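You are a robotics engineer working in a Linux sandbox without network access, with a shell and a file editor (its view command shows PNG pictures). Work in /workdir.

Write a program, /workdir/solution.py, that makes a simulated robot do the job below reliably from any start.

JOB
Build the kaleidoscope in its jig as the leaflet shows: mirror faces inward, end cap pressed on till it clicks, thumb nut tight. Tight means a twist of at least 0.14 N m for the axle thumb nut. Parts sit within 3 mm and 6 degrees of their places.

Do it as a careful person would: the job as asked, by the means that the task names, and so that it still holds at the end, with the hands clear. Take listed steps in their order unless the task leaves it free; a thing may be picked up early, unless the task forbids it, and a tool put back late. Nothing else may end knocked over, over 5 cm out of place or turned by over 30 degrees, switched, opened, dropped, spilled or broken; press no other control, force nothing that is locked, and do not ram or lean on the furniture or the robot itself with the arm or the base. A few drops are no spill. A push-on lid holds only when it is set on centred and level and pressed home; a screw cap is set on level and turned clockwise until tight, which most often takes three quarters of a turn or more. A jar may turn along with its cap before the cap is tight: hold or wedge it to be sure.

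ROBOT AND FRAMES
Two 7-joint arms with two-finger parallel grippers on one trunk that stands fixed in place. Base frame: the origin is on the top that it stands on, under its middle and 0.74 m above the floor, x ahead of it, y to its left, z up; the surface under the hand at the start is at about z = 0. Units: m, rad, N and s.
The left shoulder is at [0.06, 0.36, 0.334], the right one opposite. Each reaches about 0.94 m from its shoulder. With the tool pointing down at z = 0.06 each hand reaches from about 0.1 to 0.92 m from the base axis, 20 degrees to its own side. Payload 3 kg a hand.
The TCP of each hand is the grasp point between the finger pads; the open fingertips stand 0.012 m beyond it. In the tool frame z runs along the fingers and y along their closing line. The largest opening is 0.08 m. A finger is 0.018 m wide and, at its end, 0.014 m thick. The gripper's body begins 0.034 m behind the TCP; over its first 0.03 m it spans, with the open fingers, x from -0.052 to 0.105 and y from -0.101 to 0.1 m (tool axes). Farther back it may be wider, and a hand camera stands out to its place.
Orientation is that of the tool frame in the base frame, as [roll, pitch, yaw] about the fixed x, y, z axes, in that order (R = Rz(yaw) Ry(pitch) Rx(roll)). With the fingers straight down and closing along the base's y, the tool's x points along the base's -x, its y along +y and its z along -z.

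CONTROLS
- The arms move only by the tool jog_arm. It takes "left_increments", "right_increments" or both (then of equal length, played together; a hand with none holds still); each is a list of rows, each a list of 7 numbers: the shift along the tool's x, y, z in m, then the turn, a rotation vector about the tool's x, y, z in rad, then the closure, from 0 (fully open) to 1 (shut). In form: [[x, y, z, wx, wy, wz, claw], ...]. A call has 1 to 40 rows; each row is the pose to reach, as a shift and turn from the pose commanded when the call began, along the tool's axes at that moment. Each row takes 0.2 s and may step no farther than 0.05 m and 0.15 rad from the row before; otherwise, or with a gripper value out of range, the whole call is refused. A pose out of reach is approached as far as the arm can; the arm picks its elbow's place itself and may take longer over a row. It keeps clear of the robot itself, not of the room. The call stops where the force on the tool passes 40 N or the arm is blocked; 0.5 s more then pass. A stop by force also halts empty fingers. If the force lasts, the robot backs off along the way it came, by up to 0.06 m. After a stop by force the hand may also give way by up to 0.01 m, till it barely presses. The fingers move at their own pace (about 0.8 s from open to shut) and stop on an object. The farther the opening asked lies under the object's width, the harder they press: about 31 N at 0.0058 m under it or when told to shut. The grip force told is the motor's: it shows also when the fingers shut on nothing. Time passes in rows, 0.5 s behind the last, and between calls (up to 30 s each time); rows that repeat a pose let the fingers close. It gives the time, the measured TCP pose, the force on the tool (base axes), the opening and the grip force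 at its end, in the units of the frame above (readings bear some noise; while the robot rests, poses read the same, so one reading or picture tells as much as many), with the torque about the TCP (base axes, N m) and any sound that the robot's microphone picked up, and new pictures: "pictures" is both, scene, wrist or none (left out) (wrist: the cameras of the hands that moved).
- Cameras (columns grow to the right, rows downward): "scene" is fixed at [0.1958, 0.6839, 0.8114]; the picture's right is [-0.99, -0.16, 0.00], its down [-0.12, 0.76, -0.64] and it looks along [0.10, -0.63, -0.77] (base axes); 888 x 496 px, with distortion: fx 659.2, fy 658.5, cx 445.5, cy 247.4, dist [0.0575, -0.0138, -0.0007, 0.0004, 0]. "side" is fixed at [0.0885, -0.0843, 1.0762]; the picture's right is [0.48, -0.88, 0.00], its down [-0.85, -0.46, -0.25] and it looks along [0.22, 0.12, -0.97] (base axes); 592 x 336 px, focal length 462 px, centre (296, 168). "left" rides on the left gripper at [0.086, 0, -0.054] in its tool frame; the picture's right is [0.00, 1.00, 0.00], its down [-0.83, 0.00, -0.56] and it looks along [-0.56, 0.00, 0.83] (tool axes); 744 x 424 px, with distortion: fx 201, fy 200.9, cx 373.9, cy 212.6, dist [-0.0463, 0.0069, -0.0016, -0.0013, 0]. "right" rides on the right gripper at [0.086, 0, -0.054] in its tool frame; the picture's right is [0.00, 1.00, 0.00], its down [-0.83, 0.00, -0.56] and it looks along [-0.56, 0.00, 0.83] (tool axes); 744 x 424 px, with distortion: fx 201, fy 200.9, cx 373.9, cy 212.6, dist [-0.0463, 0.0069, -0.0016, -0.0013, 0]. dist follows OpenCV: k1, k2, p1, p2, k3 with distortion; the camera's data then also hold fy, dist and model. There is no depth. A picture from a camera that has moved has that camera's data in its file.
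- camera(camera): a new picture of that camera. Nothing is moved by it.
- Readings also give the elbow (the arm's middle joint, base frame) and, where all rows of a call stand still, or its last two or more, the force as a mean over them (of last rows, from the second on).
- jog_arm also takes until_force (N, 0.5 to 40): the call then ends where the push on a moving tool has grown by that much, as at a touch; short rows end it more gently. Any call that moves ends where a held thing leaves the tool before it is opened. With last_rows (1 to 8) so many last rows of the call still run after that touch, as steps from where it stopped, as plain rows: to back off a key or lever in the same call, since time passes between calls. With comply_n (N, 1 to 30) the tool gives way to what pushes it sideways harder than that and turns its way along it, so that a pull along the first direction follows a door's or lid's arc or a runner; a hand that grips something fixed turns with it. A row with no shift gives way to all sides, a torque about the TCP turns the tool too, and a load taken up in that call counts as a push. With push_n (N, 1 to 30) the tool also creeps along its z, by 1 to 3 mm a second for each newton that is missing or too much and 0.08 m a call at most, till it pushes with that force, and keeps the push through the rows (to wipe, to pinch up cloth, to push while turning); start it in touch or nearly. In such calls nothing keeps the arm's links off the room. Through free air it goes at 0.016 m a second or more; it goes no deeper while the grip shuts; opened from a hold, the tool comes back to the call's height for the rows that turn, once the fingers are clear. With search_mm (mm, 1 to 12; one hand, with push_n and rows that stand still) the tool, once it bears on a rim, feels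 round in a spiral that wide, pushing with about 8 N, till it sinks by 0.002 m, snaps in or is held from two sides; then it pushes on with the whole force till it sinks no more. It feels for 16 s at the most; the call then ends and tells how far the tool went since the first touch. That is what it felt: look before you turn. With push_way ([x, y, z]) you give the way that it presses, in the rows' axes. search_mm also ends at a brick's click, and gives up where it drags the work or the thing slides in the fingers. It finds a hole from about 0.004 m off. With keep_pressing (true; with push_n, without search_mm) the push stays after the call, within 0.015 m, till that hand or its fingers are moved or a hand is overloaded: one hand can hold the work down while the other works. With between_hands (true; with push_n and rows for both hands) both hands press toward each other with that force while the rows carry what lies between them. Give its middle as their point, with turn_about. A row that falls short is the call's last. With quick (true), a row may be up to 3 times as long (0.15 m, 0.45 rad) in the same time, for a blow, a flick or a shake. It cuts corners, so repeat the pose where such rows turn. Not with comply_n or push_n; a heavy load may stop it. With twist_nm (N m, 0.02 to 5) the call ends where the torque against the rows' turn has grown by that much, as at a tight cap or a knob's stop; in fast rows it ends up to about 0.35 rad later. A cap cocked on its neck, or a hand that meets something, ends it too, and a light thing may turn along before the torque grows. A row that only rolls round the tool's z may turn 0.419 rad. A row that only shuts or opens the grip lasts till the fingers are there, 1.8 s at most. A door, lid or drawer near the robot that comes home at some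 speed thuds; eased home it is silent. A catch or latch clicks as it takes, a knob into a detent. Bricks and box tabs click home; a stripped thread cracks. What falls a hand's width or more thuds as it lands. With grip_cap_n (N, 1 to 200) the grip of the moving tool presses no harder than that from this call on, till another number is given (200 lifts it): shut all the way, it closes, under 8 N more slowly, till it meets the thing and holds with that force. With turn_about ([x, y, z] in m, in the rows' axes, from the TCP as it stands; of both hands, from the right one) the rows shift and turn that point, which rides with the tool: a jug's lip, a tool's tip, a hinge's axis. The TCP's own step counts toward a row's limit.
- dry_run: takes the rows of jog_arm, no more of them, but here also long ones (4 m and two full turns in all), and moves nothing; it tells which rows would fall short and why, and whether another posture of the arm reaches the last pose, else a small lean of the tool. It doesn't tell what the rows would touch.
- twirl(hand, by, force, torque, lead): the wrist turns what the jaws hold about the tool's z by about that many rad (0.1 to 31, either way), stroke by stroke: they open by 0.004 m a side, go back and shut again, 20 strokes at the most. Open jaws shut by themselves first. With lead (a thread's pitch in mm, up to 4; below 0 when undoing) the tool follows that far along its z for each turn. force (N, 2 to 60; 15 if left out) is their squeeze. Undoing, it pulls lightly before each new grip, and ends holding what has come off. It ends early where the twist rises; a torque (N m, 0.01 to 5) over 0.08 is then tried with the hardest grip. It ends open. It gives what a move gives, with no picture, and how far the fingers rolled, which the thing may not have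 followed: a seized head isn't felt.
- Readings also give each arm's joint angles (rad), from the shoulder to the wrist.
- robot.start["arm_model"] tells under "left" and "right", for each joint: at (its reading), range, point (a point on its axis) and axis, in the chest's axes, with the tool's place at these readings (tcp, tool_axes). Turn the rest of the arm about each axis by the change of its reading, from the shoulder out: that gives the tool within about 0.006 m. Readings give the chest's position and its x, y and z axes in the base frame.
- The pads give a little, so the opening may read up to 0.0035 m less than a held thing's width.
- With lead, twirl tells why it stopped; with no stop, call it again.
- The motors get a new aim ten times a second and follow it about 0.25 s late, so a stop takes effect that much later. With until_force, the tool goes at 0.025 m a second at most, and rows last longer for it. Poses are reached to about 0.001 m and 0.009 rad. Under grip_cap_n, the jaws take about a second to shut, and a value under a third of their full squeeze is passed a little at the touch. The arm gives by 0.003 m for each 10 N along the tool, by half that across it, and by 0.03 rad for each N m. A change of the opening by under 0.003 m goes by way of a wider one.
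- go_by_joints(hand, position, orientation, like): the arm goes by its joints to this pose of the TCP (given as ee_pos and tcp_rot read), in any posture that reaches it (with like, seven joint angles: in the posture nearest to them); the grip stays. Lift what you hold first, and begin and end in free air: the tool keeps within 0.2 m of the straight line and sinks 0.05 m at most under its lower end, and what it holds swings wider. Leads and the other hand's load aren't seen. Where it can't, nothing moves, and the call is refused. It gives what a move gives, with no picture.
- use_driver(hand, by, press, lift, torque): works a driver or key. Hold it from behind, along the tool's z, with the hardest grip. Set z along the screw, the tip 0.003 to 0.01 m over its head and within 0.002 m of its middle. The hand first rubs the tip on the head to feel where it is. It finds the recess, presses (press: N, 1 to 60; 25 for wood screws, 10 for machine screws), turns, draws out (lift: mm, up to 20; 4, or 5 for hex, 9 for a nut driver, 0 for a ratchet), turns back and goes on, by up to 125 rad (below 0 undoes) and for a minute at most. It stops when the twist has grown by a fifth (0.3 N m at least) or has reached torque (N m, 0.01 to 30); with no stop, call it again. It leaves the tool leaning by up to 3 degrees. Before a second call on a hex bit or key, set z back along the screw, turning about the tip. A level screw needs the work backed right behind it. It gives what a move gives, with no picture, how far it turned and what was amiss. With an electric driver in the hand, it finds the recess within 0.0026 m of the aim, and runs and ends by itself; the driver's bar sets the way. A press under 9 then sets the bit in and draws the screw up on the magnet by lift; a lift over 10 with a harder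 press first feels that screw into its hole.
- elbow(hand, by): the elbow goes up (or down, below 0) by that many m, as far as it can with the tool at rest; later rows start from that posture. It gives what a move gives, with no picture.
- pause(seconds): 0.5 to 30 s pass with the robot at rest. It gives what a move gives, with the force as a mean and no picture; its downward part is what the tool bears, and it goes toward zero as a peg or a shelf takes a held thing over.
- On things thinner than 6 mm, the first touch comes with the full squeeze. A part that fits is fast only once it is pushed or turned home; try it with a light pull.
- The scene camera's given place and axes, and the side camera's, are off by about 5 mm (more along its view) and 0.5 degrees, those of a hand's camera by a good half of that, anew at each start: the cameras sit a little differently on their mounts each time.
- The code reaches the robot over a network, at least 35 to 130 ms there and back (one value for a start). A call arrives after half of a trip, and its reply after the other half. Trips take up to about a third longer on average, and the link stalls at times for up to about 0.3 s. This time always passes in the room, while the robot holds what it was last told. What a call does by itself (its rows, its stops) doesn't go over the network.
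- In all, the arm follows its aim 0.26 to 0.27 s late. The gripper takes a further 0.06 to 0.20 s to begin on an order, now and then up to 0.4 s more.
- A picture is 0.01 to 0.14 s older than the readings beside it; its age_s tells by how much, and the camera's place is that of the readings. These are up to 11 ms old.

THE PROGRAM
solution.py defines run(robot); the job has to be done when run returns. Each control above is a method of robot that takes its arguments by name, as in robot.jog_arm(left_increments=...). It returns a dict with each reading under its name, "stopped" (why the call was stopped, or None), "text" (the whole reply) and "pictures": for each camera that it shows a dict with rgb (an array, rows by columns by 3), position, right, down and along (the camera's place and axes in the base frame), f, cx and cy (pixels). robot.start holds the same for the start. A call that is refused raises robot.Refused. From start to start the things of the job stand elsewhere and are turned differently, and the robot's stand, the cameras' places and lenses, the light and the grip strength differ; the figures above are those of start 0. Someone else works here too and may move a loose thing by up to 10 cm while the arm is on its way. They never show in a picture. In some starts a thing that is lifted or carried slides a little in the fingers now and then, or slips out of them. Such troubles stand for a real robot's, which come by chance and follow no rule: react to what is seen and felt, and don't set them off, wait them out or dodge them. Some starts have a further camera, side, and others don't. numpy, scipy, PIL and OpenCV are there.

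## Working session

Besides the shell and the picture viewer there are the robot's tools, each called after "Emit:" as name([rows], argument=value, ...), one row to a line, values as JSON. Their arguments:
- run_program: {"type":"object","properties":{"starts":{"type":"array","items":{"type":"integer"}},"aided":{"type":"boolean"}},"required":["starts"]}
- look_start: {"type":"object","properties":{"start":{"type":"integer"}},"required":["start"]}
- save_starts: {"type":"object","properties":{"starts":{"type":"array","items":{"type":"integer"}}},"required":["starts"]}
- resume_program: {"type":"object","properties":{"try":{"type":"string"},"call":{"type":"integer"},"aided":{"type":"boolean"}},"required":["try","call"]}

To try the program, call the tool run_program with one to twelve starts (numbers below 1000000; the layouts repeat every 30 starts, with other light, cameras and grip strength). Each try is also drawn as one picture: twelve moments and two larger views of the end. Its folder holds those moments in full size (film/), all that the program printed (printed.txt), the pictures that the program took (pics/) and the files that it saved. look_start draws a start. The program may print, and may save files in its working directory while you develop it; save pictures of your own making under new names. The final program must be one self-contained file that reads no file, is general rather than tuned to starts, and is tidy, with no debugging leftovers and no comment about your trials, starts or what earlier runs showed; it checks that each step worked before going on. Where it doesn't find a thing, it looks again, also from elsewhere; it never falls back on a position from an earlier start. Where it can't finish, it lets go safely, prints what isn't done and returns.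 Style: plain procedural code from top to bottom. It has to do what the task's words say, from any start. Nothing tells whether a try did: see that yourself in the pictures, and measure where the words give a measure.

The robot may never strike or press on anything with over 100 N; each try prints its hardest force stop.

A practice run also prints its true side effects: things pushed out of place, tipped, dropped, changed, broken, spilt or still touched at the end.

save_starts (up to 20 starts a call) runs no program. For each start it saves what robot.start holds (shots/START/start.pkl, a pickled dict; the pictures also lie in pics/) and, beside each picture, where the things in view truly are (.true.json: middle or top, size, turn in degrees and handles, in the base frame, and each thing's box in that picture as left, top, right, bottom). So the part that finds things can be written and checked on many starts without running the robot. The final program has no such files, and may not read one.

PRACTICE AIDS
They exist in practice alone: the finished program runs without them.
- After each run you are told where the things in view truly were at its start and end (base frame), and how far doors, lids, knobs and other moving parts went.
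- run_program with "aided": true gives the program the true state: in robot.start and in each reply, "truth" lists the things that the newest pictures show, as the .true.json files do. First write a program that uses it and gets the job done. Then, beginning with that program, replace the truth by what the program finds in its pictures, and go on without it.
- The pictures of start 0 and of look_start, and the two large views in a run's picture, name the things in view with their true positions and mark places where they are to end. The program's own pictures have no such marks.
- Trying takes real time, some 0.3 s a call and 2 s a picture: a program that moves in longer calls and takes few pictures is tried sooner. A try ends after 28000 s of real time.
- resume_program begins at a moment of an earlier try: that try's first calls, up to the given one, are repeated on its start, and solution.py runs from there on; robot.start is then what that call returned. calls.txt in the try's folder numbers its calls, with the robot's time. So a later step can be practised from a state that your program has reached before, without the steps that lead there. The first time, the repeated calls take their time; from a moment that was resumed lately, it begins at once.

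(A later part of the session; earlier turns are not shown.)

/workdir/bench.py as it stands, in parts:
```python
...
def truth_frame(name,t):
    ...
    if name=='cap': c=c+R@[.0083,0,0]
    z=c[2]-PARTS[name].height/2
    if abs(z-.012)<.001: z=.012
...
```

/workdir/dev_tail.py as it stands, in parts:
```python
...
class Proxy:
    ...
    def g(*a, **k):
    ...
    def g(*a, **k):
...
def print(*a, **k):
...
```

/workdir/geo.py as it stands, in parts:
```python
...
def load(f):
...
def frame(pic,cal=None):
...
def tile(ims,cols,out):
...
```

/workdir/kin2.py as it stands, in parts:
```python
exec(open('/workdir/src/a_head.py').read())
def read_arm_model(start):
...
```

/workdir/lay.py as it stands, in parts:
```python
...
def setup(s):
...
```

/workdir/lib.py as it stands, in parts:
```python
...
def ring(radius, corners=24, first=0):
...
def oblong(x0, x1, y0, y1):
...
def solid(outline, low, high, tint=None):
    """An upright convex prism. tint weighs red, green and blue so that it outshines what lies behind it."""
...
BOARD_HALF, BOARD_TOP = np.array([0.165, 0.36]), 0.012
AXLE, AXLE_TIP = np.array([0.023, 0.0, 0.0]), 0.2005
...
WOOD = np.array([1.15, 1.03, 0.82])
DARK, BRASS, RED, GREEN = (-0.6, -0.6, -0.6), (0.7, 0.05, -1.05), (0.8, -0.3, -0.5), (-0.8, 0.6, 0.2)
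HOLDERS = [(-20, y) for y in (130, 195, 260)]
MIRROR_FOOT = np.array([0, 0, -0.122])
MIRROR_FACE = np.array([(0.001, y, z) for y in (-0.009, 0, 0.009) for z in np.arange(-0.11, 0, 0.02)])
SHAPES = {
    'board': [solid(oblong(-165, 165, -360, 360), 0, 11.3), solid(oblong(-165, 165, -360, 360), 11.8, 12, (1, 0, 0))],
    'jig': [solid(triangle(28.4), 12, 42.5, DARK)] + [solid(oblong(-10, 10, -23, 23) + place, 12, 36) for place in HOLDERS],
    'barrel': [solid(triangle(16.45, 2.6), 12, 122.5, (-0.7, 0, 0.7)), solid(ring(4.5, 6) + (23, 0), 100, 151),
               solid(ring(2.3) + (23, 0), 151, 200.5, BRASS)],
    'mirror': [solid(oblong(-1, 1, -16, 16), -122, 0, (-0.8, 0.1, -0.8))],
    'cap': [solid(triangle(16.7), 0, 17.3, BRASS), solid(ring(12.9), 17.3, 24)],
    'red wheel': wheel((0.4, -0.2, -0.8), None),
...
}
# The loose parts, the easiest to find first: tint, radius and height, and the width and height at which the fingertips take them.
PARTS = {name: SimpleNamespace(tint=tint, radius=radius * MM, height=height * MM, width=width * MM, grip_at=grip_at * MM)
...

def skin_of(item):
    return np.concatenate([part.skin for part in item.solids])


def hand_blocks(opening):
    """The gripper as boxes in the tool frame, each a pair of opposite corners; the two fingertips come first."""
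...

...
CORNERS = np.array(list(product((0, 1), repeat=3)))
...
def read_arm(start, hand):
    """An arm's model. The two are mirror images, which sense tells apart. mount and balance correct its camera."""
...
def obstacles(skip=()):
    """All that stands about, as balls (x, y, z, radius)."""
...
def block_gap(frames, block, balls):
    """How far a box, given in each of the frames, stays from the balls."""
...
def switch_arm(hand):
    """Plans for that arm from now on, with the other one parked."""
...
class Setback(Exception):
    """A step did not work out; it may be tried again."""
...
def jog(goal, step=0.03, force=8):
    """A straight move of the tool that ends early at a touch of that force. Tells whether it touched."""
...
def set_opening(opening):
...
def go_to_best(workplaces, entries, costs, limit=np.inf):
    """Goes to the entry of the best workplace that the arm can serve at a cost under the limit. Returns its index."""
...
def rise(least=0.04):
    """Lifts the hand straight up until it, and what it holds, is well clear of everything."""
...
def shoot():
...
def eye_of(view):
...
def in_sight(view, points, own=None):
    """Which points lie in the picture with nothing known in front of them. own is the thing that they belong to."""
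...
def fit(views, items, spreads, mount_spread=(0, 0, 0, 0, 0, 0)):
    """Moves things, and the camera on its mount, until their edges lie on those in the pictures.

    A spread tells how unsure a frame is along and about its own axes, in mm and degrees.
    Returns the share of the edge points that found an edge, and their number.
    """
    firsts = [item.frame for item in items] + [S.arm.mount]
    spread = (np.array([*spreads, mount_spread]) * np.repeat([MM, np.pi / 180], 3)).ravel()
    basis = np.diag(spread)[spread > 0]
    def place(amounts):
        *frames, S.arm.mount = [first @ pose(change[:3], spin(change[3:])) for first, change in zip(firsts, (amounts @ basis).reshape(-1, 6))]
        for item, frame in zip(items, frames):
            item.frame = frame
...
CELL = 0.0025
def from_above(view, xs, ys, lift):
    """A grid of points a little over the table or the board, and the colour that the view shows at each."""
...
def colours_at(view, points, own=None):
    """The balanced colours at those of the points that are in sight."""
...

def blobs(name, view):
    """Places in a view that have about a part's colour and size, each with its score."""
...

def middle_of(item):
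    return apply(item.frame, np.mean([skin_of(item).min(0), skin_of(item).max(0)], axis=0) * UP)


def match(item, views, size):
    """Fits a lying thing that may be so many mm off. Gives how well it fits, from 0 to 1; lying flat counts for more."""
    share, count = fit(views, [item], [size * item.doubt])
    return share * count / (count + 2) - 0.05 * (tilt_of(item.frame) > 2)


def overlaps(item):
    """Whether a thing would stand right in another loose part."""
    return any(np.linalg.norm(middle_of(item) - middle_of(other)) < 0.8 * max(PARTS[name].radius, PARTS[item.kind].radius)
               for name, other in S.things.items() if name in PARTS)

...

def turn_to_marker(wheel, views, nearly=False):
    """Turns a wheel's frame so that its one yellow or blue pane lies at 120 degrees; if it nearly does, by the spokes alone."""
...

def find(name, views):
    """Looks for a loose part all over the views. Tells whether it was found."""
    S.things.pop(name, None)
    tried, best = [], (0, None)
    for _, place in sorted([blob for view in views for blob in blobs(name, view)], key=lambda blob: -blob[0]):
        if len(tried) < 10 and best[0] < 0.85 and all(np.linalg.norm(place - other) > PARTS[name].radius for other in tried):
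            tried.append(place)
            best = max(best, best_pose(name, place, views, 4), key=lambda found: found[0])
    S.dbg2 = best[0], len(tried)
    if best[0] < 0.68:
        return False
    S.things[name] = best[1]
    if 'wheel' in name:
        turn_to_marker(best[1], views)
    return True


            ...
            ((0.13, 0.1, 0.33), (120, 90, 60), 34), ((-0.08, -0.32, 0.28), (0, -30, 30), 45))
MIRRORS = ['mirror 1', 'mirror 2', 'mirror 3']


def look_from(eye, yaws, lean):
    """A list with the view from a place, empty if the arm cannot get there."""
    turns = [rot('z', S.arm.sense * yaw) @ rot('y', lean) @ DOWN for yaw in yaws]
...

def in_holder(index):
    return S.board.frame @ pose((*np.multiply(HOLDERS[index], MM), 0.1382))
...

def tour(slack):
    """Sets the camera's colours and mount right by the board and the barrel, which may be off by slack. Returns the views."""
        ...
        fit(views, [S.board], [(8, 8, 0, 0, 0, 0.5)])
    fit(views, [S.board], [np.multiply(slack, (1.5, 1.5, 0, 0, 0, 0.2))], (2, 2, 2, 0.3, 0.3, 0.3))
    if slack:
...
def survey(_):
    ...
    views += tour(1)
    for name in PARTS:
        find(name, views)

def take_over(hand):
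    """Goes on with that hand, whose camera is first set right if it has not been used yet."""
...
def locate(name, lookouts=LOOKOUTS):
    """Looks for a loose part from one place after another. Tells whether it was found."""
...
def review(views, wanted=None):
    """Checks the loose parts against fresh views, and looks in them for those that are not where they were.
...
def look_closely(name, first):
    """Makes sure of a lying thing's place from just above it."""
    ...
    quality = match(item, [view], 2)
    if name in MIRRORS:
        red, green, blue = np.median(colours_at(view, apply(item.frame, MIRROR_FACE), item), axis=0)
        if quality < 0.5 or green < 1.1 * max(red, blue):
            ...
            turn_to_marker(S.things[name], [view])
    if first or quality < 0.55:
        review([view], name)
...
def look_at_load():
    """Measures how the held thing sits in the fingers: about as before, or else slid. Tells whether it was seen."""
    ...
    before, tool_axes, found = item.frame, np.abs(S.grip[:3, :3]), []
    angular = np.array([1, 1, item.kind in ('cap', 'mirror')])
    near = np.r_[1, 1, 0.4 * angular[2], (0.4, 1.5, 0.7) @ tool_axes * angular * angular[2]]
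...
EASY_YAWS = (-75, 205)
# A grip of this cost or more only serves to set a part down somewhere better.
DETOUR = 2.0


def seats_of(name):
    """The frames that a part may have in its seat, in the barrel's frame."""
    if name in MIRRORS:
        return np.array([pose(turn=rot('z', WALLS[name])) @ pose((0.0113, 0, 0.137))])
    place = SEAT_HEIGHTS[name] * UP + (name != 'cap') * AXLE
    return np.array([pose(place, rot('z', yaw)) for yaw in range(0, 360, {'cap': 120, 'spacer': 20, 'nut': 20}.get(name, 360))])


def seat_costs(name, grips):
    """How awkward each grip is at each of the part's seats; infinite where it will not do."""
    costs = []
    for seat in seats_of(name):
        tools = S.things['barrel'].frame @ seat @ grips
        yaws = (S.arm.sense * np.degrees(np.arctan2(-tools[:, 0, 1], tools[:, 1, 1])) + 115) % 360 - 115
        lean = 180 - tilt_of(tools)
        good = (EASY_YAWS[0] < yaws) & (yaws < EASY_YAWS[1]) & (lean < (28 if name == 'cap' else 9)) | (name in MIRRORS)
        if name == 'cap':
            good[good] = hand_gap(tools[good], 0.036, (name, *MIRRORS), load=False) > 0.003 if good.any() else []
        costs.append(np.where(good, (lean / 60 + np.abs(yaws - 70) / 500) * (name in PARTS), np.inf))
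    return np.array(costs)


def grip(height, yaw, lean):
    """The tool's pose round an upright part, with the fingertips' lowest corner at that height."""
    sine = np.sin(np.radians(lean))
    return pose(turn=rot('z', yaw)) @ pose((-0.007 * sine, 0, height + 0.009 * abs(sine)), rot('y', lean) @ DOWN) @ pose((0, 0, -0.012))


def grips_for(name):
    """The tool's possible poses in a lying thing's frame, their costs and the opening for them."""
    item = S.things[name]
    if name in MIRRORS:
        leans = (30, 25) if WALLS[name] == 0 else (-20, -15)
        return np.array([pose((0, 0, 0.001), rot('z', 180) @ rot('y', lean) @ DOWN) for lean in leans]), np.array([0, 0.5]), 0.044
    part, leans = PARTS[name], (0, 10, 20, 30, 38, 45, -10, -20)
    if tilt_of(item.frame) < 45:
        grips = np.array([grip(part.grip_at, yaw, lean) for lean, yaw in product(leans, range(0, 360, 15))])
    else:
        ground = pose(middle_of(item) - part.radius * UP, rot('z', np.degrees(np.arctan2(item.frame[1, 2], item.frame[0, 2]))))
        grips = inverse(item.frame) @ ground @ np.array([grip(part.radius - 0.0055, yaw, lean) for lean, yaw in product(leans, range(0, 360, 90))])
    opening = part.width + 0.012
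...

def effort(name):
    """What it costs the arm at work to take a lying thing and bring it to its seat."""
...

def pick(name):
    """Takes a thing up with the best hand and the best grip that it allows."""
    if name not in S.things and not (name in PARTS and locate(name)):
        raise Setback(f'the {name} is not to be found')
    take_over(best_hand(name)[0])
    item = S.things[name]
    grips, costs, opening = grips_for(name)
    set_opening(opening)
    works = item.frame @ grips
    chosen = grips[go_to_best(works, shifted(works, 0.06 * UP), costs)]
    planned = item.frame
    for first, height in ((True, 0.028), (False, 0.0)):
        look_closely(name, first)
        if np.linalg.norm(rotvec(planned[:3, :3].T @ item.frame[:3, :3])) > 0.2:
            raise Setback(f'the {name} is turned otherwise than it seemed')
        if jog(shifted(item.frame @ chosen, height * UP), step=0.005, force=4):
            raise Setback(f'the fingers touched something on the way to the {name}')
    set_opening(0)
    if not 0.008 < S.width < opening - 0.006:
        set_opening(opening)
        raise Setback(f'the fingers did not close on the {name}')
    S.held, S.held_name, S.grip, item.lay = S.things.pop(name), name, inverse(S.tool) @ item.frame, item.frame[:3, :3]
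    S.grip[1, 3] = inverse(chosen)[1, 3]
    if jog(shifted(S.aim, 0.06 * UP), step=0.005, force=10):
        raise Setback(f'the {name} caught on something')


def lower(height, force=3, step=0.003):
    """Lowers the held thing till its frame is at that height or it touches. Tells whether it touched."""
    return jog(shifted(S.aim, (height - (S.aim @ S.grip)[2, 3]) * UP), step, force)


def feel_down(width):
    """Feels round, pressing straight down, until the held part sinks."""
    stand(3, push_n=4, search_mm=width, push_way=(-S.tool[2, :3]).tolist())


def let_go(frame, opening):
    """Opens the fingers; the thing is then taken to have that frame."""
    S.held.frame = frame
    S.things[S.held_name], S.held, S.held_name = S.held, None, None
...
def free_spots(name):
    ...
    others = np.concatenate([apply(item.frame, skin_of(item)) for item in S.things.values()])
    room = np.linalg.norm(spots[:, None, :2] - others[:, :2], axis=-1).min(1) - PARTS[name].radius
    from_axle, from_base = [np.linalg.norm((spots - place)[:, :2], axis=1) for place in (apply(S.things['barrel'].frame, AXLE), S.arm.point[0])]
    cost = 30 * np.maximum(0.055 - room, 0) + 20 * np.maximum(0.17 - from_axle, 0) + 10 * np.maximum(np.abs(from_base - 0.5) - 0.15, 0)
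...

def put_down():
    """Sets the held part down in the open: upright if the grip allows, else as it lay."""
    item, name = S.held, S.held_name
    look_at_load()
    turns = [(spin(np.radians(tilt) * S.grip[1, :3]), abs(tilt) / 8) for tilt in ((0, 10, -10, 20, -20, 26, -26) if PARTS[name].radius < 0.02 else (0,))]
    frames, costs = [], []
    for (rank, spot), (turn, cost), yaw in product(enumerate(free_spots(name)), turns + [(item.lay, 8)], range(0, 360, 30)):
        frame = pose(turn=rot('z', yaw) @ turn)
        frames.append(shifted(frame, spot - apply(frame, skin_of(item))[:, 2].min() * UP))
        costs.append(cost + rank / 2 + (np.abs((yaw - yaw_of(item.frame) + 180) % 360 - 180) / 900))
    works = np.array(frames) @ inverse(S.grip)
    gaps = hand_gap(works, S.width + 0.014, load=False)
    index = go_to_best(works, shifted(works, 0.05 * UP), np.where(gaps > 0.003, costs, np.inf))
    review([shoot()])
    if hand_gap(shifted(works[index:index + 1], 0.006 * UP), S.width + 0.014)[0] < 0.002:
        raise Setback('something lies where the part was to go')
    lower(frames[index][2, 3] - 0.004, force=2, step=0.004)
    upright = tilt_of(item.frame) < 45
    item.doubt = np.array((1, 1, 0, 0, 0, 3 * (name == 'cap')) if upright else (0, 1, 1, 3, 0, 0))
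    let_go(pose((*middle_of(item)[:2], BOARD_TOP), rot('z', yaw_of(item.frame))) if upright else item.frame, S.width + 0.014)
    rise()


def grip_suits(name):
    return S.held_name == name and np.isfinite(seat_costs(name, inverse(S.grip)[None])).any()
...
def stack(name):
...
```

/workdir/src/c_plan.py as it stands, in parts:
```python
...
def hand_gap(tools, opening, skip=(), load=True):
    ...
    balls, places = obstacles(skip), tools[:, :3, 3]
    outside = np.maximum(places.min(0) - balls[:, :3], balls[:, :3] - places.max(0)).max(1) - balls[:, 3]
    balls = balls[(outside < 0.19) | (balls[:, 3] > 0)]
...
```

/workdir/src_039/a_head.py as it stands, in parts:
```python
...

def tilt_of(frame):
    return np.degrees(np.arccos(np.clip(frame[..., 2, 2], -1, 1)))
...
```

```bash
cd /workdir && python - <<'E'
def sub(path, a, b, new):
    s=open(path).read(); i=s.index(a); j=s.index(b,i) if b else len(s)
    open(path,'w').write(s[:i]+new+s[j:])
def rep(path, old, new):
    s=open(path).read(); assert s.count(old)==1,(path,old,s.count(old)); open(path,'w').write(s.replace(old,new))
B,E_,F,G,H,J=['src/%s.py'%n for n in ('b_shapes','e_see','f_find','g_look','h_hand','i_job')]
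rep(G,"(2, 2, 2, 0.3, 0.3, 0.3))","(2.5, 2.5, 4, 0.3, 0.3, 0.3))")
rep(G,"MIRRORS = ['mirror 1', 'mirror 2', 'mirror 3']\n","")
rep(B,"DARK, BRASS, RED, GREEN = (-0.6, -0.6, -0.6), (0.7, 0.05, -1.05), (0.8, -0.3, -0.5), (-0.8, 0.6, 0.2)",
 "DARK, BRASS, RED, GREEN, GREY = (-0.6, -0.6, -0.6), (0.7, 0.05, -1.05), (0.8, -0.3, -0.5), (-0.8, 0.6, 0.2), (-0.9, 0, 1.25)")
rep(B,"MIRROR_FOOT = np.array([0, 0, -0.122])\n","MIRRORS = ['mirror 1', 'mirror 2', 'mirror 3']\n# A mirror's frame is at one end, with x out of its dark back.\nMIRROR_FOOT = np.array([0, 0, -0.122])\nOTHER_END = pose(MIRROR_FOOT, rot('x', 180))\n")
rep(B,"    'cap': [solid(tri","    'shiny mirror': [solid(oblong(-1, 1, -16, 16), -122, 0, GREY)],\n    'cap': [solid(tri")
sub(B,"# The loose parts, the easiest","def skin_of",'''# The other loose parts, the easiest to find first: tint, radius, the width and the height at which the fingertips take them,
# and the tilts in degrees at which they may come to rest. PROPPED is the tilt of one that lies on an edge or on something else.
PROPPED = 16
PARTS = {name: SimpleNamespace(tint=tint, radius=radius * MM, width=width * MM, grip_at=grip_at * MM, tilts=tilts)
         for name, tint, radius, width, grip_at, tilts in (
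             ('red wheel', RED, 38, 15.5, 6, (0, PROPPED)), ('green wheel', GREEN, 38, 15.5, 6, (0, PROPPED)),
             ('cap', BRASS, 26, 26, 18.7, (0, PROPPED, 90, 119.6, 180)), ('nut', BRASS, 12.3, 25, 2.5, (0, 90, 180, 42.4)),
             ('spacer', DARK, 7, 14, 1.5, (0, 90)))}


def thing(kind, frame, doubt=(1, 1, 0, 0, 0, 0)):
    """doubt tells how unsure its place is along and about each of the base's axes, compared with the others."""
    return SimpleNamespace(kind=kind, frame=frame, solids=SHAPES[kind], doubt=np.array(doubt))


''')
rep(B,"def hand_blocks(opening):",'''def middle_of(item):
    return apply(item.frame, (item.solids[0].low + item.solids[-1].high) / 2 * UP)


def radius_of(name):
    return PARTS[name].radius if name in PARTS else 0.06


def laid(item, place):
    """A thing's frame when it is moved so that its middle is over a place and its lowest point level with that."""
    return shifted(item.frame, np.subtract(place, (*middle_of(item)[:2], apply(item.frame, skin_of(item))[:, 2].min())))


def hand_blocks(opening):''')
rep('src/a_head.py',"def tilt_of(frame):",'''def heading_of(frame):
    """The direction that a frame's z axis leans in."""
    return np.degrees(np.arctan2(frame[1, 2], frame[0, 2]))


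def tilt_of(frame):''')
rep(E_,"A spread tells how unsure a frame is along and about its own axes, in mm and degrees.","A spread tells how unsure a frame is, in mm and degrees: along and about its own axes if the hand carries it, else the base's.")
rep(E_,'''    firsts = [item.frame for item in items] + [S.arm.mount]
''','''    pivots = [item.frame if item is S.held else pose(middle_of(item)) for item in items] + [S.arm.mount]
    rests = inverse(pivots) @ np.array([item.frame for item in items] + [S.arm.mount])
''')
rep(E_,'''        *frames, S.arm.mount = [first @ pose(change[:3], spin(change[3:])) for first, change in zip(firsts, (amounts @ basis).reshape(-1, 6))]
''','''        *frames, S.arm.mount = pivots @ np.array([pose(change[:3], spin(change[3:])) for change in (amounts @ basis).reshape(-1, 6)]) @ rests
''')
sub(F,"def blobs(name, view):","def turn_to_marker",'''def round_scores(part, colours):
    """How well a part's colour and size fit at each cell of a map, and how far it stands out there."""
    vivid = np.ptp(colours, axis=-1) * (-0.5 if part.tint is DARK else 0.7)
    tint = ((colours @ part.tint + vivid) / (colours.mean(-1) + 25)).astype(np.float32)
    inside, nearby = [cv2.GaussianBlur(tint, (0, 0), share * part.radius / CELL) for share in (0.45, 0.3)]
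    steps = np.round(ring(1.5 * part.radius + 0.005, 12) / CELL).astype(int)
    contrast = inside - np.sort([np.roll(nearby, step, (0, 1)) for step in steps], axis=0)[-4]
    return contrast + inside, contrast, np.zeros(contrast.shape)


def strip_scores(colours):
    """The same for a lying mirror, which is bluer than the wood on both its sides, with its best heading at each cell."""
    tint = np.clip(colours @ GREY / (colours.mean(-1) + 25), 0, 0.3).astype(np.float32)
    cells = np.stack(np.mgrid[-32:33, -32:33], -1) * CELL
    headings, contrasts = np.arange(0, 180, 10), []
    for heading in headings:
        along, across = np.moveaxis(cells @ rot('z', heading)[:2, :2], -1, 0)
        zones = [(np.abs(along) < 0.061) & (np.abs(across - middle) < half) for middle, half in ((0, 0.015), (0.025, 0.006), (-0.025, 0.006))]
        zones.append((np.abs(np.abs(along) - 0.071) < 0.006) & (np.abs(across) < 0.015))
        inside, left, right, ends = [cv2.filter2D(tint, -1, zone / zone.sum()) for zone in zones]
        contrasts.append(inside - 0.7 * np.maximum(left, right) - 0.3 * ends)
    return np.max(contrasts, 0), np.max(contrasts, 0), headings[np.argmax(contrasts, 0)]


def blobs(name, view):
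    """Places in a view that have about a thing's colour and size, each as a score and a pose."""
    middle = S.board.frame[:3, 3]
    points, colours = from_above(view, middle[0] + np.arange(-0.32, 0.42, CELL), middle[1] + np.arange(-0.6, 0.6, CELL), 0.007)
    score, contrast, heading = round_scores(PARTS[name], colours) if name in PARTS else strip_scores(colours)
    peaks = (contrast > 0.08) & (contrast >= cv2.dilate(contrast, np.ones((7, 7))))
    points, score, heading = points[peaks], score[peaks], heading[peaks]
    eye = eye_of(view)
    ways = unit(points - eye)
    off_robot = (np.linalg.norm(np.cross(ways[:, None], S.body[:, :3] - eye), axis=-1) > 0.85 * S.body[:, 3]).all(1)
    keep = off_robot & (room_gap(points) > 0) & (ways[:, 2] < -0.4) & in_sight(view, points)
    return [(score[i], pose(points[i], rot('z', heading[i]))) for i in np.flatnonzero(keep)]


def resting_poses(name, place, tilt):
    """The ways that a part may lie round a place with that tilt."""
    beyond = (np.abs((inverse(S.board.frame) @ place)[:2, 3]) - BOARD_HALF).max()
    overhang = tilt == PROPPED and beyond > -PARTS[name].radius
    floors = [floor for floor, possible in ((BOARD_TOP, beyond < 0.008), (0, beyond > PARTS[name].radius - 0.012 or overhang)) if possible]
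    upright = tilt % 180 == 0
    headings = [0] if upright else range(0, 180 if name == 'spacer' else 360, 60 if tilt == PROPPED else 45)
    twists = (0, 40, 80) if name == 'cap' and (upright or tilt == PROPPED) else [0]
    doubt = (1, 1, 0.7, 2, 2, 3 * (name == 'cap')) if tilt == PROPPED else (1, 1, 0, 0, 0, 3 * (name == 'cap' or not upright))
    turns = [rot('z', heading) @ rot('y', tilt) @ rot('z', twist) for heading, twist in product(headings, twists)]
    return [thing(name, laid(thing(name, pose(turn=turn)), (*place[:2, 3], floor)), doubt) for turn, floor in product(turns, floors)]


def fallen_mirrors(place, views, propped):
    """The ways that a mirror may lie along a place's x axis, flat or propped up, with the side up that the views show."""
    points = apply(place, [(x, y, 0) for x in np.arange(-0.04, 0.05, 0.01) for y in (-0.004, 0.004)])
    red, green, _ = np.median(np.concatenate([colours_at(view, points) for view in views] + [[WOOD]]), axis=0)
    kind, turn = ('mirror', rot('y', -90)) if green > 1.2 * red else ('shiny mirror', rot('y', 90))
    ground = np.r_[place[:2, 3], floor_at(place[:3, 3], 0)]
    props = [(0, 0.024), (0, 0.008), (10, 0), (-10, 0), (20, 0), (-20, 0)] if propped else [(0, 0)]
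    return [thing(kind, laid(thing(kind, pose(turn=place[:3, :3] @ rot('y', slope) @ turn)), ground + height * UP),
                  (1.3, 1.3, 1.2 * propped, 1.2 * propped, 1.2 * propped, 1)) for slope, height in props]


def match(item, views, size):
    """Fits a lying thing that may be so many mm off. Gives how well it fits, from 0 to 1; the usual way of lying counts for more."""
    share, count = fit(views, [item], [size * item.doubt])
    unusual = item.doubt[2] > 0 if 'mirror' in item.kind else tilt_of(item.frame) > 2
    return share * count / (count + 2) - 0.05 * unusual


def overlaps(item):
    """Whether a part would stand right in another one."""
    return item.kind in PARTS and any(np.linalg.norm(middle_of(item) - middle_of(other)) < 0.8 * max(radius_of(name), radius_of(item.kind))
                                      for name, other in S.things.items() if name in PARTS)


def best_pose(name, places, views, size):
    """How well a thing fits at the best of the places, and the thing as it lies there. Rare ways of lying are tried last."""
    best = (0, None, None)
    for tilt in PARTS[name].tilts if name in PARTS else (0, PROPPED):
        for place in places:
            if best[0] < 0.88:
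                items = resting_poses(name, place, tilt) if name in PARTS else fallen_mirrors(place, views, tilt > 0)
                best = max([best] + [(match(item, views, size) - 0.25 * overlaps(item), item, place) for item in items], key=lambda found: found[0])
        places = [best[2]] if best[0] > 0.75 else places[:3]
    return best[:2]


''')
sub(F,"def find(name, views):",None,'''def find(name, views):
    """Looks for a loose thing all over the views. Tells whether it was found."""
    S.things.pop(name, None)
    places = []
    for _, place in sorted([blob for view in views for blob in blobs(name, view)], key=lambda blob: -blob[0]):
        if len(places) < 8 and all(np.linalg.norm((place - other)[:3, 3]) > min(radius_of(name), 0.04) for other in places):
            places.append(place)
    quality, item = best_pose(name, places, views, 4)
    S.dbg2 = quality, len(places)
    if quality < 0.68:
        return False
    S.things[name] = item
    if 'wheel' in name:
        turn_to_marker(item, views)
    return True
''')
rep(G,"    for name in PARTS:\n        if name in S.seated or","    for name in [wanted] * (wanted in MIRRORS) + list(PARTS):\n        if name in S.seated or")
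sub(G,"    if name in MIRRORS:\n        red, green","    if first or quality",'''    if stands_in_holder(name):
        red, green, blue = np.median(colours_at(view, apply(item.frame, MIRROR_FACE), item), axis=0)
        if quality < 0.5 or green < 1.1 * max(red, blue):
            del S.things[name]
            raise Setback('no dark mirror back is to be seen in the holder')
        return
    if first:
        del S.things[name]
        other_quality, other = best_pose(name, [pose(middle_of(item), rot('z', heading_of(item.frame)))], [view], 2)
        S.things[name] = other if other_quality > max(quality + 0.04, 0.6) else item
        if 'wheel' in name:
            turn_to_marker(S.things[name], [view])
''')
rep(G,"angular = np.array([1, 1, item.kind in ('cap', 'mirror')])","angular = np.array([1, 1, S.held_name in ('cap', *MIRRORS)])")
sub(G,"def in_holder(index):","def tour(slack)",'''def in_holder(name):
    place = np.multiply(HOLDERS[MIRRORS.index(name)], MM)
    return thing('mirror', S.board.frame @ pose((*place, 0.1382)), (1, 1, 0.1, 0.3, 0.5, 0.7))


def stands_in_holder(name):
    return name in MIRRORS and tilt_of(S.things[name].frame) < 30


def lay_out_board():
    """Puts the jig, the barrel and the mirrors where the board holds them."""
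    S.things.update({name: in_holder(name) for name in MIRRORS}, jig=thing('jig', S.board.frame), barrel=thing('barrel', S.board.frame))


''')
rep('src/c_plan.py',"places.min(0) - balls[:, :3], balls[:, :3] - places.max(0))","places.min(0, initial=9) - balls[:, :3], balls[:, :3] - places.max(0, initial=-9))")
sub(H,"def seats_of(name):","def effort(name):",'''def seats_of(name):
    """The frames that a thing may have in its seat, in the barrel's frame."""
    if name in MIRRORS:
        return pose(turn=rot('z', WALLS[name])) @ pose((0.0113, 0, 0.137)) @ np.array([np.eye(4), OTHER_END])
    place = SEAT_HEIGHTS[name] * UP + (name != 'cap') * AXLE
    return np.array([pose(place, rot('z', yaw)) for yaw in range(0, 360, {'cap': 120, 'spacer': 20, 'nut': 20}.get(name, 360))])


def seat_costs(name, grips):
    """How awkward each grip is at each of the thing's seats; infinite where it will not do."""
    costs = []
    for seat in seats_of(name):
        tools = S.things['barrel'].frame @ seat @ grips
        yaws = (S.arm.sense * np.degrees(np.arctan2(-tools[:, 0, 1], tools[:, 1, 1])) + 115) % 360 - 115
        lean = 180 - tilt_of(tools)
        if name in MIRRORS:
            costs.append(np.where((lean < 60) & (tools[:, 2, 3] > 0.105), np.maximum(lean - 45, 0) / 10, np.inf))
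            continue
        good = (EASY_YAWS[0] < yaws) & (yaws < EASY_YAWS[1]) & (lean < (28 if name == 'cap' else 9))
        if name == 'cap':
            good[good] = hand_gap(tools[good], 0.036, (name, *MIRRORS), load=False) > 0.003
        costs.append(np.where(good, lean / 60 + np.abs(yaws - 70) / 500, np.inf))
    return np.array(costs)


def grip(height, yaw, lean):
    """The tool's pose round an upright part, with the fingertips' lowest corner at that height."""
    sine = np.sin(np.radians(lean))
    return pose(turn=rot('z', yaw)) @ pose((-0.007 * sine, 0, height + 0.009 * abs(sine)), rot('y', lean) @ DOWN) @ pose((0, 0, -0.012))


def part_grips(item):
    """Grips in a lying part's frame, and the width that each spans. A toppled part is taken wherever it is widest."""
    part, tilt = PARTS[item.kind], tilt_of(item.frame)
    if tilt < 30 or (item.kind == 'cap' and tilt < 150):
        leans = LEANS if tilt < 30 else (50, 60, 75, 90, -70, -90)
        grips = np.array([grip(part.grip_at, yaw, lean) for lean, yaw in product(leans, range(0, 360, 10))])
        return grips, np.full(len(grips), part.width)
    middle, skin = middle_of(item), apply(item.frame, skin_of(item))
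    height = max(middle[2] - 0.0055, skin[:, 2].min() + 0.0015)
    works = pose((*middle[:2], height), rot('z', heading_of(item.frame))) @ [grip(0, yaw, lean) for lean, yaw in product(LEANS, range(0, 360, 10))]
    return inverse(item.frame) @ works, 2 * np.abs((skin - middle) @ works[:, :3, 1].T).max(0)


def mirror_grips(item):
    """Grips across a lying mirror's width, in its frame: aslant at an end, so that it can be hung straight down, or else nearer its middle."""
    side, grips = np.sign(item.frame[2, 0]), []
    for end, inset, lean in product((np.eye(4), OTHER_END), (0.015, 0.025, 0.04, 0.06), (45, 38, 25, 10, 0, -15)):
        underside = end @ pose((-0.001 * side, 0, -inset), rot('z', 90 + 90 * side) @ rot('y', -90))
        place = (item.frame @ underside)[:3, 3]
        grips.append(underside @ grip(max(floor_at(place, 0.01) + 0.001 - place[2], -0.004), 0, lean))
    return np.array(grips), np.full(len(grips), 0.032)


def clearance(name, works, widths, openings):
    """How far the hand stays from all else as it comes down open to each pose, and as it closes there."""
    gaps, sizes = np.full(len(works), np.inf), np.ceil(np.array([openings] * 4 + [widths]) / 0.002) * 0.002
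    for lift, size in zip((0, 0.02, 0.04, 0.06, 0), sizes):
        for opening in np.unique(size):
            left = (gaps > 0.003) & (size == opening)
            gaps[left] = np.minimum(gaps[left], hand_gap(shifted(works[left], lift * UP), opening, (name,)))
    return gaps


def unrest(name, turns):
    """By how many degrees a thing that is turned so differs from how it should lie: upright, or a mirror flat."""
    if name in MIRRORS:
        return np.degrees(np.arccos(np.minimum(np.abs(turns[..., 2, 0]), 1)))
    return np.minimum(tilt_of(turns), 180 - tilt_of(turns) if name == 'spacer' else 180)


def grips_for(name):
    """The tool's possible poses in a thing's frame, their costs and the openings for them."""
    item = S.things[name]
    if stands_in_holder(name):
        leans = (30, 25) if WALLS[name] == 0 else (-20, -15)
        return np.array([pose((0, 0, 0.001), rot('z', 180) @ rot('y', lean) @ DOWN) for lean in leans]), np.array([0, 0.5]), [0.044] * 2
    grips, widths = mirror_grips(item) if name in MIRRORS else part_grips(item)
    openings = np.minimum(widths + 0.012, 0.08)
    gaps = clearance(name, item.frame @ grips, widths, openings)
    if radius_of(name) < 0.02 and (gaps > 0.003).sum() < 6:
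        # In a tight spot the hand comes down wide open and off centre, and one finger sweeps the part out as they close.
        grips = np.concatenate([grips @ pose((0, offset, 0)) for offset in (0, 0.02, -0.02)])
        widths, openings = np.tile(widths, 3), np.r_[openings, openings + 0.04, openings + 0.04]
        gaps = clearance(name, item.frame @ grips, widths, openings)
    rest = np.min([unrest(name, rot('y', lean) @ DOWN @ inverse(grips)[:, :3, :3]) for lean in range(-25, 46, 5)], axis=0)
    detour = DETOUR + (180 - tilt_of(item.frame @ grips)) / 30 + rest / 10
    costs = np.minimum(seat_costs(name, grips).min(0), detour) + 20 * (openings - widths - 0.012) + 100 * np.maximum(0.0075 - gaps, 0)
    return grips, np.where(gaps > 0.003, costs, np.inf), openings


''')
rep(H,"DETOUR = 2.0\n","DETOUR = 2.0\nLEANS = (0, 10, 20, 30, 38, 45, -10, -20, -25)\n")
sub(H,"def pick(name):","def lower(height",'''def pick(name):
    """Takes a thing up with the best hand and the best grip that it allows."""
    if name not in S.things and not locate(name):
        if name in MIRRORS:
            S.things[name] = in_holder(name)
        raise Setback(f'the {name} is not to be found')
    take_over(best_hand(name)[0])
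    item, thin = S.things[name], name in MIRRORS and not stands_in_holder(name)
    grips, costs, openings = grips_for(name)
    set_opening(openings[np.argmin(costs)])
    planned, works = item.frame, item.frame @ grips
    index = go_to_best(works, shifted(works, 0.06 * UP), costs)
    if abs(openings[index] - S.width) > 0.002:
        set_opening(openings[index])
    for first, height in ((True, 0.028), (False, 0.003 * thin)):
        look_closely(name, first)
        if np.linalg.norm(rotvec(planned[:3, :3].T @ item.frame[:3, :3])) > 0.2:
            raise Setback(f'the {name} is turned otherwise than it seemed')
        if jog(shifted(item.frame @ grips[index], height * UP), step=0.005, force=4):
            raise Setback(f'the fingers touched something on the way to the {name}')
    if thin:
        jog(shifted(S.aim, -0.006 * UP), step=0.001, force=2)
    set_opening(0)
    if not 0.008 < S.width < openings[index] - 0.006:
        set_opening(openings[index])
        raise Setback(f'the fingers did not close on the {name}')
    take_hold(name)
    if jog(shifted(S.aim, 0.06 * UP), step=0.005, force=10):
        raise Setback(f'the {name} caught on something')
    if thin:
        look_at_load()


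def take_hold(name):
    """Notes that the fingers have a thing midway between them. The frame of one with two like ends is turned to suit the hand."""
    S.held, S.held_name = S.things.pop(name), name
    S.grip = shifted(inverse(S.tool) @ S.held.frame, apply(inverse(S.tool), middle_of(S.held)) * (0, -1, 0))
    if (name in MIRRORS or name == 'spacer') and S.grip[2, 2] > 0:
        S.grip = S.grip @ pose(2 * apply(inverse(S.held.frame), middle_of(S.held)), rot('x', 180))
    S.held.frame = S.tool @ S.grip


''')
rep(H,"min(1) - PARTS[name].radius\n","min(1) - radius_of(name)\n")
sub(H,"def put_down():","def grip_suits",'''def put_down():
    """Sets the held thing down in the open, as nearly as the grip allows in the way that it should lie, and looks how it does."""
    item, name = S.held, S.held_name
    look_at_load()
    leans = np.arange(-40, 47)
    turns = rot('y', leans[:, None]) @ DOWN @ S.grip[:3, :3]
    angles = unrest(name, turns)
    frames, costs = [], []
    for (rank, spot), choice, yaw in product(enumerate(free_spots(name)), range(angles.argmin() % 5, len(leans), 5), range(0, 360, 30)):
        frames.append(laid(thing(item.kind, pose(turn=rot('z', yaw) @ turns[choice])), spot))
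        costs.append(np.sqrt(angles[choice]) / 1.5 + rank / 2 + np.abs((yaw_of(frames[-1]) - yaw_of(item.frame) + 180) % 360 - 180) / 900)
    works, opening = np.array(frames) @ inverse(S.grip), min(S.width + 0.014, 0.08)
    costs = np.where(hand_gap(shifted(works, 0.002 * UP), opening, load=False) > 0.003, costs, np.inf)
    index = go_to_best(works, shifted(works, 0.05 * UP), costs)
    review([shoot()])
    if hand_gap(shifted(works[index:index + 1], 0.006 * UP), opening)[0] < 0.002:
        raise Setback('something lies where the part was to go')
    lower(frames[index][2, 3] - 0.006, force=2, step=0.003)
    let_go(item.frame, opening)
    rise(0.05)
    find(name, [shoot()])


''')
E
./build.sh; sed -i "s/PARTS\[name\].height/SHAPES[name][-1].high/" bench.py
(python q12.py 26 15 9 > /tmp/a.txt &  python q12.py 2 3 6 0 > /tmp/b.txt; wait); cat /tmp/a.txt /tmp/b.txt
```

```text
26 [ 0.37 -0.08]  cap r1.5 | red r0.6 | spa rinf linf | gre r1.5 | nut r1.5 l0.4 | 11
15 [ 0.32 -0.13]  cap r1.5 | red r5.5 l5.1 | spa r1.1 | gre r1.9 l0.5 | nut/89 rinf linf | 9
9 [ 0.37 -0.08]  cap r1.3 | red/14 r1.7 l0.6 | spa/89 r8.4 l9.9 | gre r1.7 l0.6 | nut r6.0 l5.4 | 9
2 [ 0.37 -0.03]  cap r1.2 | red r2.0 l0.3 | spa r1.0 | gre r0.7 | nut r6.0 l5.5 | 8
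3 [ 0.37 -0.13]  cap r2.1 l1.4 | red r1.5 | spa r6.8 l5.4 | gre r0.3 | nut r0.4 | 8
6 [ 0.37 -0.08]  cap r1.3 | red/15 r5.9 l4.3 | spa r1.1 | gre r1.4 | nut r3.0 l0.9 | 7
0 [0.32 0.07]  cap r1.3 | red r0.3 | spa r1.7 l1.5 | gre/16 r5.4 l1.3 | nut r1.3 | 8
```

```bash
cd /workdir && cat > q15.py <<'E'
import pickle,time,sys
from lay import *
np.set_printoptions(precision=1, suppress=True, linewidth=220)
st=pickle.load(open('shots/0/start.pkl','rb'))
S.arms={h:read_arm(st,h) for h in ('left','right')}; S.seated=[]; S.failures=Counter()
def detail(W,opening,name):
    balls=obstacles((name,)); out=[]
    for i,b in enumerate(hand_blocks(opening)):
        c=b[CORNERS,np.arange(3)]@W[:3,:3].T+W[:3,3]
        out.append(min(block_gap(W[None],b,balls)[0],(c[:,2]-floor_at(c,.002)).min()+(.003 if i<2 else 0)))
    return np.array(out)*1000
for s,name in ((26,'spacer'),(15,'nut')):
    B,parts=setup(s); switch_arm('left')
    for n in ('cap','red wheel','spacer','green wheel','nut'):
        if n==name: break
        S.things.pop(n,None)
    it=S.things[name]; G,w=part_grips(it)
    for off,sl in ((0,0),(.02,0),(.028,0),(.02,.005),(.028,.005)):
        g2=np.concatenate([G@pose((b*sl,a*off,0)) for a in (1,-1) for b in (1,-1)]); w2=np.tile(w,4); op=np.minimum(np.ceil((w2+.012+2*off)/.004)*.004,.08)
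        W=it.frame@g2; g=np.zeros(len(W))
        for o in np.unique(op): g[op==o]=np.minimum(hand_gap(W[op==o],o,(name,)),hand_gap(W[op==o],w.mean(),(name,)))
        print(s,off,sl,(g>.003).sum())
        for i in np.argsort(-g)[:3]:
            print('    %.1f'%(g[i]*1000),'y',W[i,:3,1].round(2),'z',W[i,:3,2].round(2),'camup %.2f'%W[i,2,0],detail(W[i],op[i],name),detail(W[i],w.mean(),name)[:4])
E
python q15.py
```

```text
26 0 0 0
    -2.1 y [0.5 0.8 0. ] z [ 0.3 -0.2 -0.9] camup -0.42 [ 4.5 -1.8  7.6 -0.9 -2.1 -1.8  5.3  8.  30.6] [ 4.5  1.8  6.1 -1.8]
    -2.1 y [0.5 0.8 0. ] z [ 0.3 -0.2 -0.9] camup -0.42 [ 4.5 -1.8  7.6 -0.9 -2.1 -1.8  5.3  8.  30.6] [ 4.5  1.8  6.1 -1.8]
    -2.1 y [0.5 0.8 0. ] z [ 0.3 -0.2 -0.9] camup -0.42 [ 4.5 -1.8  7.6 -0.9 -2.1 -1.8  5.3  8.  30.6] [ 4.5  1.8  6.1 -1.8]
26 0.02 0 0
    -1.2 y [0.9 0.5 0. ] z [ 0.2 -0.4 -0.9] camup -0.42 [ 4.5  4.5 14.9 18.2 13.3 30.5  1.3 -0.9 15.3] [ 1.7  1.3 -1.2  1.3]
    -1.2 y [0.9 0.5 0. ] z [ 0.2 -0.4 -0.9] camup -0.42 [ 4.5  4.5 14.9 18.2 13.3 30.5  1.3 -0.9 15.3] [ 1.7  1.3 -1.2  1.3]
    -1.6 y [ 1.  -0.2  0. ] z [-0.  -0.2 -1. ] camup -0.17 [-1.6  4.5 -0.1 20.8 18.6 12.2 -1.1 16.1 36.9] [2.1 1.7 2.  0.2]
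26 0.028 0 0
    -1.6 y [0.9 0.5 0. ] z [ 0.1 -0.1 -1. ] camup -0.17 [ 4.5  0.9 20.8 -1.6 18.4 12.  17.4 15.7 36.6] [ 4.5  4.5 20.8  4.4]
    -1.6 y [0.9 0.5 0. ] z [ 0.1 -0.1 -1. ] camup -0.17 [ 4.5  0.9 20.8 -1.6 18.4 12.  17.4 15.7 36.6] [ 4.5  4.5 20.8  4.4]
    -1.6 y [-0.9 -0.5  0. ] z [ 0.1 -0.1 -1. ] camup 0.17 [ 0.9  4.5 -1.6 20.8 18.4 12.  22.7 13.1 16.4] [ 4.5  4.5  4.4 20.8]
26 0.02 0.005 0
    0.0 y [ 1.  -0.2  0. ] z [-0.  -0.2 -1. ] camup -0.17 [ 3.4  3.6  4.9 17.5 19.  16.7  2.  15.3 36.1] [2.1 1.7 2.  0. ]
    -0.7 y [0.7 0.7 0. ] z [ 0.3 -0.3 -0.9] camup -0.42 [ 6.6 -0.2 20.9 -0.7  4.   5.  20.6  0.9 18. ] [ 6.6  5.6 20.9 -0.2]
    -0.9 y [1.  0.3 0. ] z [ 0.1 -0.2 -1. ] camup -0.17 [ 5.4  0.3 21.7 -0.9 15.   8.8  3.2 16.6 38. ] [ 5.4  2.7 13.5  0.8]
26 0.028 0.005 0
    -0.6 y [-0.7 -0.7  0. ] z [ 0.4 -0.3 -0.9] camup 0.50 [ 0.3  7.  -0.6 20.3  8.1 11.7  3.4 23.1 27.6] [ 7.   7.   4.  20.3]
    -0.8 y [ 0.9 -0.4  0. ] z [-0.1 -0.3 -0.9] camup -0.34 [-0.8  2.8  4.2 14.  14.  26.8 18.4  9.5 26.6] [ 0.5  2.8 -0.5  0. ]
    -0.9 y [-0.9 -0.5  0. ] z [ 0.2 -0.3 -0.9] camup 0.34 [-0.9  6.2 -0.7 21.3 17.4 19.3 14.1 13.1 16.4] [ 3.4  6.2  6.2 21.3]
15 0 0 0
    1.0 y [-0.2 -1.   0. ] z [-0.4  0.1 -0.9] camup -0.42 [ 9.5  2.7 15.  11.8 20.2 20.   1.2  1.  24.9] [ 9.   2.8 11.8 11.8]
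    1.0 y [-0. -1.  0.] z [-0.4  0.  -0.9] camup -0.42 [ 6.8  3.4 11.8  5.   8.7  8.4  1.8  1.  24.9] [ 6.8  6.8 11.8  8. ]
    1.0 y [-0. -1.  0.] z [-0.4  0.  -0.9] camup -0.42 [ 6.8  3.4 11.8  5.   8.7  8.4  1.8  1.  24.9] [ 6.8  6.8 11.8  8. ]
15 0.02 0 2
    3.1 y [0. 1. 0.] z [-0.5  0.  -0.9] camup 0.50 [ 3.1  8.6  6.5 14.9 12.3 14.8 17.8  3.4 13.7] [ 7.   7.  10.8 10.8]
    3.1 y [0. 1. 0.] z [-0.5  0.  -0.9] camup 0.50 [ 3.1  8.6  6.5 14.9 12.3 14.8 17.8  3.4 13.7] [ 7.   7.  10.8 10.8]
    2.9 y [0. 1. 0.] z [-0.6  0.  -0.8] camup 0.62 [ 2.9  8.8  8.8 13.3 18.1 25.   8.1  5.4 19.9] [7.2 7.2 9.  9. ]
15 0.028 0 6
    7.2 y [0. 1. 0.] z [-0.6  0.  -0.8] camup 0.62 [ 7.2  9.5  9.  17.9 18.1 25.   8.1 13.1 26.8] [7.2 7.2 9.  9. ]
    7.2 y [0. 1. 0.] z [-0.6  0.  -0.8] camup 0.62 [ 7.2  9.5  9.  17.9 18.1 25.   8.1 13.1 26.8] [7.2 7.2 9.  9. ]
    7.0 y [0. 1. 0.] z [-0.5  0.  -0.9] camup 0.50 [ 7.   9.5  9.5 19.1 12.3 14.8 17.8 11.2 21.1] [ 7.   7.  10.8 10.8]
15 0.02 0.005 2
    3.8 y [-0.2 -1.   0. ] z [-0.3  0.1 -0.9] camup -0.34 [11.2  3.8 23.2  6.6 11.7  9.1  6.3 13.4 36.5] [11.2 10.5 19.8 14.3]
    3.1 y [-0.2 -1.   0. ] z [-0.4  0.1 -0.9] camup -0.42 [11.6  3.6 22.4  8.4 15.3 15.8 10.4  3.1 27. ] [11.6 10.9 19.  13.9]
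    2.2 y [0. 1. 0.] z [-0.6  0.  -0.8] camup 0.62 [ 2.2  5.5  6.  10.8 19.5 28.6  5.   7.1 22.3] [2.2 2.2 6.  6. ]
15 0.028 0.005 7
    6.6 y [-0.2 -1.   0. ] z [-0.3  0.1 -0.9] camup -0.34 [11.2  6.6 26.3  8.3 11.7  9.1 12.5 13.4 36.5] [11.2 11.2 20.7 17.5]
    4.0 y [0. 1. 0.] z [-0.6  0.  -0.8] camup 0.62 [ 4.  12.6  8.8 20.  13.7 21.5 11.2 11.9 24.8] [12.2 12.2 12.1 12.1]
    3.8 y [0. 1. 0.] z [-0.5  0.  -0.9] camup 0.50 [ 3.8 12.   6.1 21.   7.5 10.9 20.3 10.5 19.4] [12.  12.  16.5 16.5]
```

```bash
cd /workdir && cat > q16.py <<'E'
exec(open('q15.py').read().split('for s,name in')[0])
s,name=26,'spacer'
B,parts=setup(s); switch_arm('left'); S.things.pop('cap'); S.things.pop('red wheel'); S.things.pop('green wheel'); S.things.pop('nut')
it=S.things[name]; it.frame=pose(it.frame[:3,3]); rng=np.random.default_rng(0)
for off in (0.01,0.02,0.027):
  for slide in (0.006,):
    P=np.array(list(product(range(0,360,5),(-25,-20,-15,-10,-5,0,10,20,30,38,45),(1,-1),(1,-1))))
    W=it.frame@np.array([grip(0.0025,y,l)@pose((b*slide,a*off,0)) for y,l,a,b in P]); op=.026+2*off
    g=hand_gap(W,op,(name,))
    for o in ((op+.014)/2,.014):
        k=g>-.001; g[k]=np.minimum(g[k],hand_gap(W[k],o,(name,)))
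    print(off,slide,(g>.003).sum())
    for i in np.argsort(-g)[:4]: print('   %.1f'%(g[i]*1000),P[i],(W[i,:3,3]-B)*1000,detail(W[i],op,name),detail(W[i],.014,name)[:4])
print('pushes')
for slide in (0,0.006):
    W=it.frame@np.array([grip(0.0025,y,l)@pose((b*slide,a*.025,0)) for y,l,a,b in P])
    g=hand_gap(W,0.0,(name,))
    for d in (.01,.02,.03,.04):
        k=g>-.001; g[k]=np.minimum(g[k],hand_gap(np.array([w@pose((0,-a*d,0)) for w,a in zip(W[k],P[k,2])]).reshape(-1,4,4),0.0,(name,)))
        i=g.argmax(); print(slide,d,(g>.003).sum(),'%.1f'%(g[i]*1000),P[i])
E
python q16.py
```

```text
0.01 0.006 0
   -0.2 [310 -15   1  -1] [20.6 64.  30. ] [ 7.1 -0.2 22.9  0.   3.4 -0.1  6.9 11.  31.2] [ 7.1  2.4 13.3  0. ]
   -0.3 [305 -10   1  -1] [21.1 62.6 28.9] [ 6.5  0.3 22.9 -0.3  5.9 -0.3  4.1 17.9 39.1] [ 6.5  3.1 10.8 -0.3]
   -0.3 [125  10  -1   1] [21.1 62.6 28.9] [ 0.3  6.5 -0.3 22.9  5.9 -0.3 24.6  3.7  3.1] [ 3.1  6.5 -0.3 10.8]
   -0.4 [305 -15   1  -1] [20.8 63.  30. ] [ 7.1 -0.4 22.9 -0.3  9.4  5.6  4.1  7.9 30.4] [ 7.1  2.5 11.5  0.4]
0.02 0.006 0
   2.0 [270 -15  -1   1] [-10.   68.1  26.9] [ 3.9  3.9 11.4 19.7 17.4 25.8  2.9  5.5 26.8] [2. 2. 2. 2.]
   1.1 [265 -15  -1   1] [-9.3 69.8 26.9] [ 3.9  3.9  9.8 19.7 17.6 25.3  4.1  5.8 26.9] [2.1 1.7 2.3 1.1]
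   0.5 [260 -10  -1   1] [-8.5 71.1 26.8] [ 4.5  4.5  6.8 19.3 19.8 18.4  2.2 15.8 36.5] [2.1 1.1 2.1 0.5]
   0.1 [275 -15  -1   1] [-10.5  66.3  26.9] [ 3.9  3.9 12.9 19.7 17.3 26.   0.1  4.8 26.8] [1.8 2.2 1.  2.2]
0.027 0.006 0
   -0.1 [250 -20  -1   1] [-12.9  77.1  26.8] [ 0.9  3.4  5.9 15.2 14.6 28.5 16.9  6.9 23.3] [-0.1  3.4  0.1  1.1]
   -0.2 [310 -15   1  -1] [33.6 74.9 30. ] [ 7.1 -0.2 22.9  0.   3.4 -0.1 23.9  8.5 30. ] [ 7.1  4.8 22.9  5. ]
   -0.3 [250 -15  -1   1] [-12.9  76.9  26.9] [ 1.4  3.9  4.6 16.  17.3 22.5 13.3 13.  30.8] [ 0.3  3.5 -0.3  2. ]
   -0.3 [305 -10   1  -1] [35.  72.4 28.9] [ 6.5  0.3 22.9 -0.3  5.9 -0.3 21.1 17.9 38.6] [ 6.5  4.8 22.9  5.5]
pushes
0 0.01 4 3.9 [10 45  1  1]
0 0.02 0 -0.0 [75 45 -1  1]
0 0.03 0 -1.1 [225 -10  -1   1]
0 0.04 0 -1.1 [225 -10  -1   1]
0.006 0.01 3 3.4 [265 -20   1   1]
0.006 0.02 0 0.5 [130  20  -1   1]
0.006 0.03 0 -0.7 [30 45  1 -1]
0.006 0.04 0 -1.0 [280 -15   1  -1]
```

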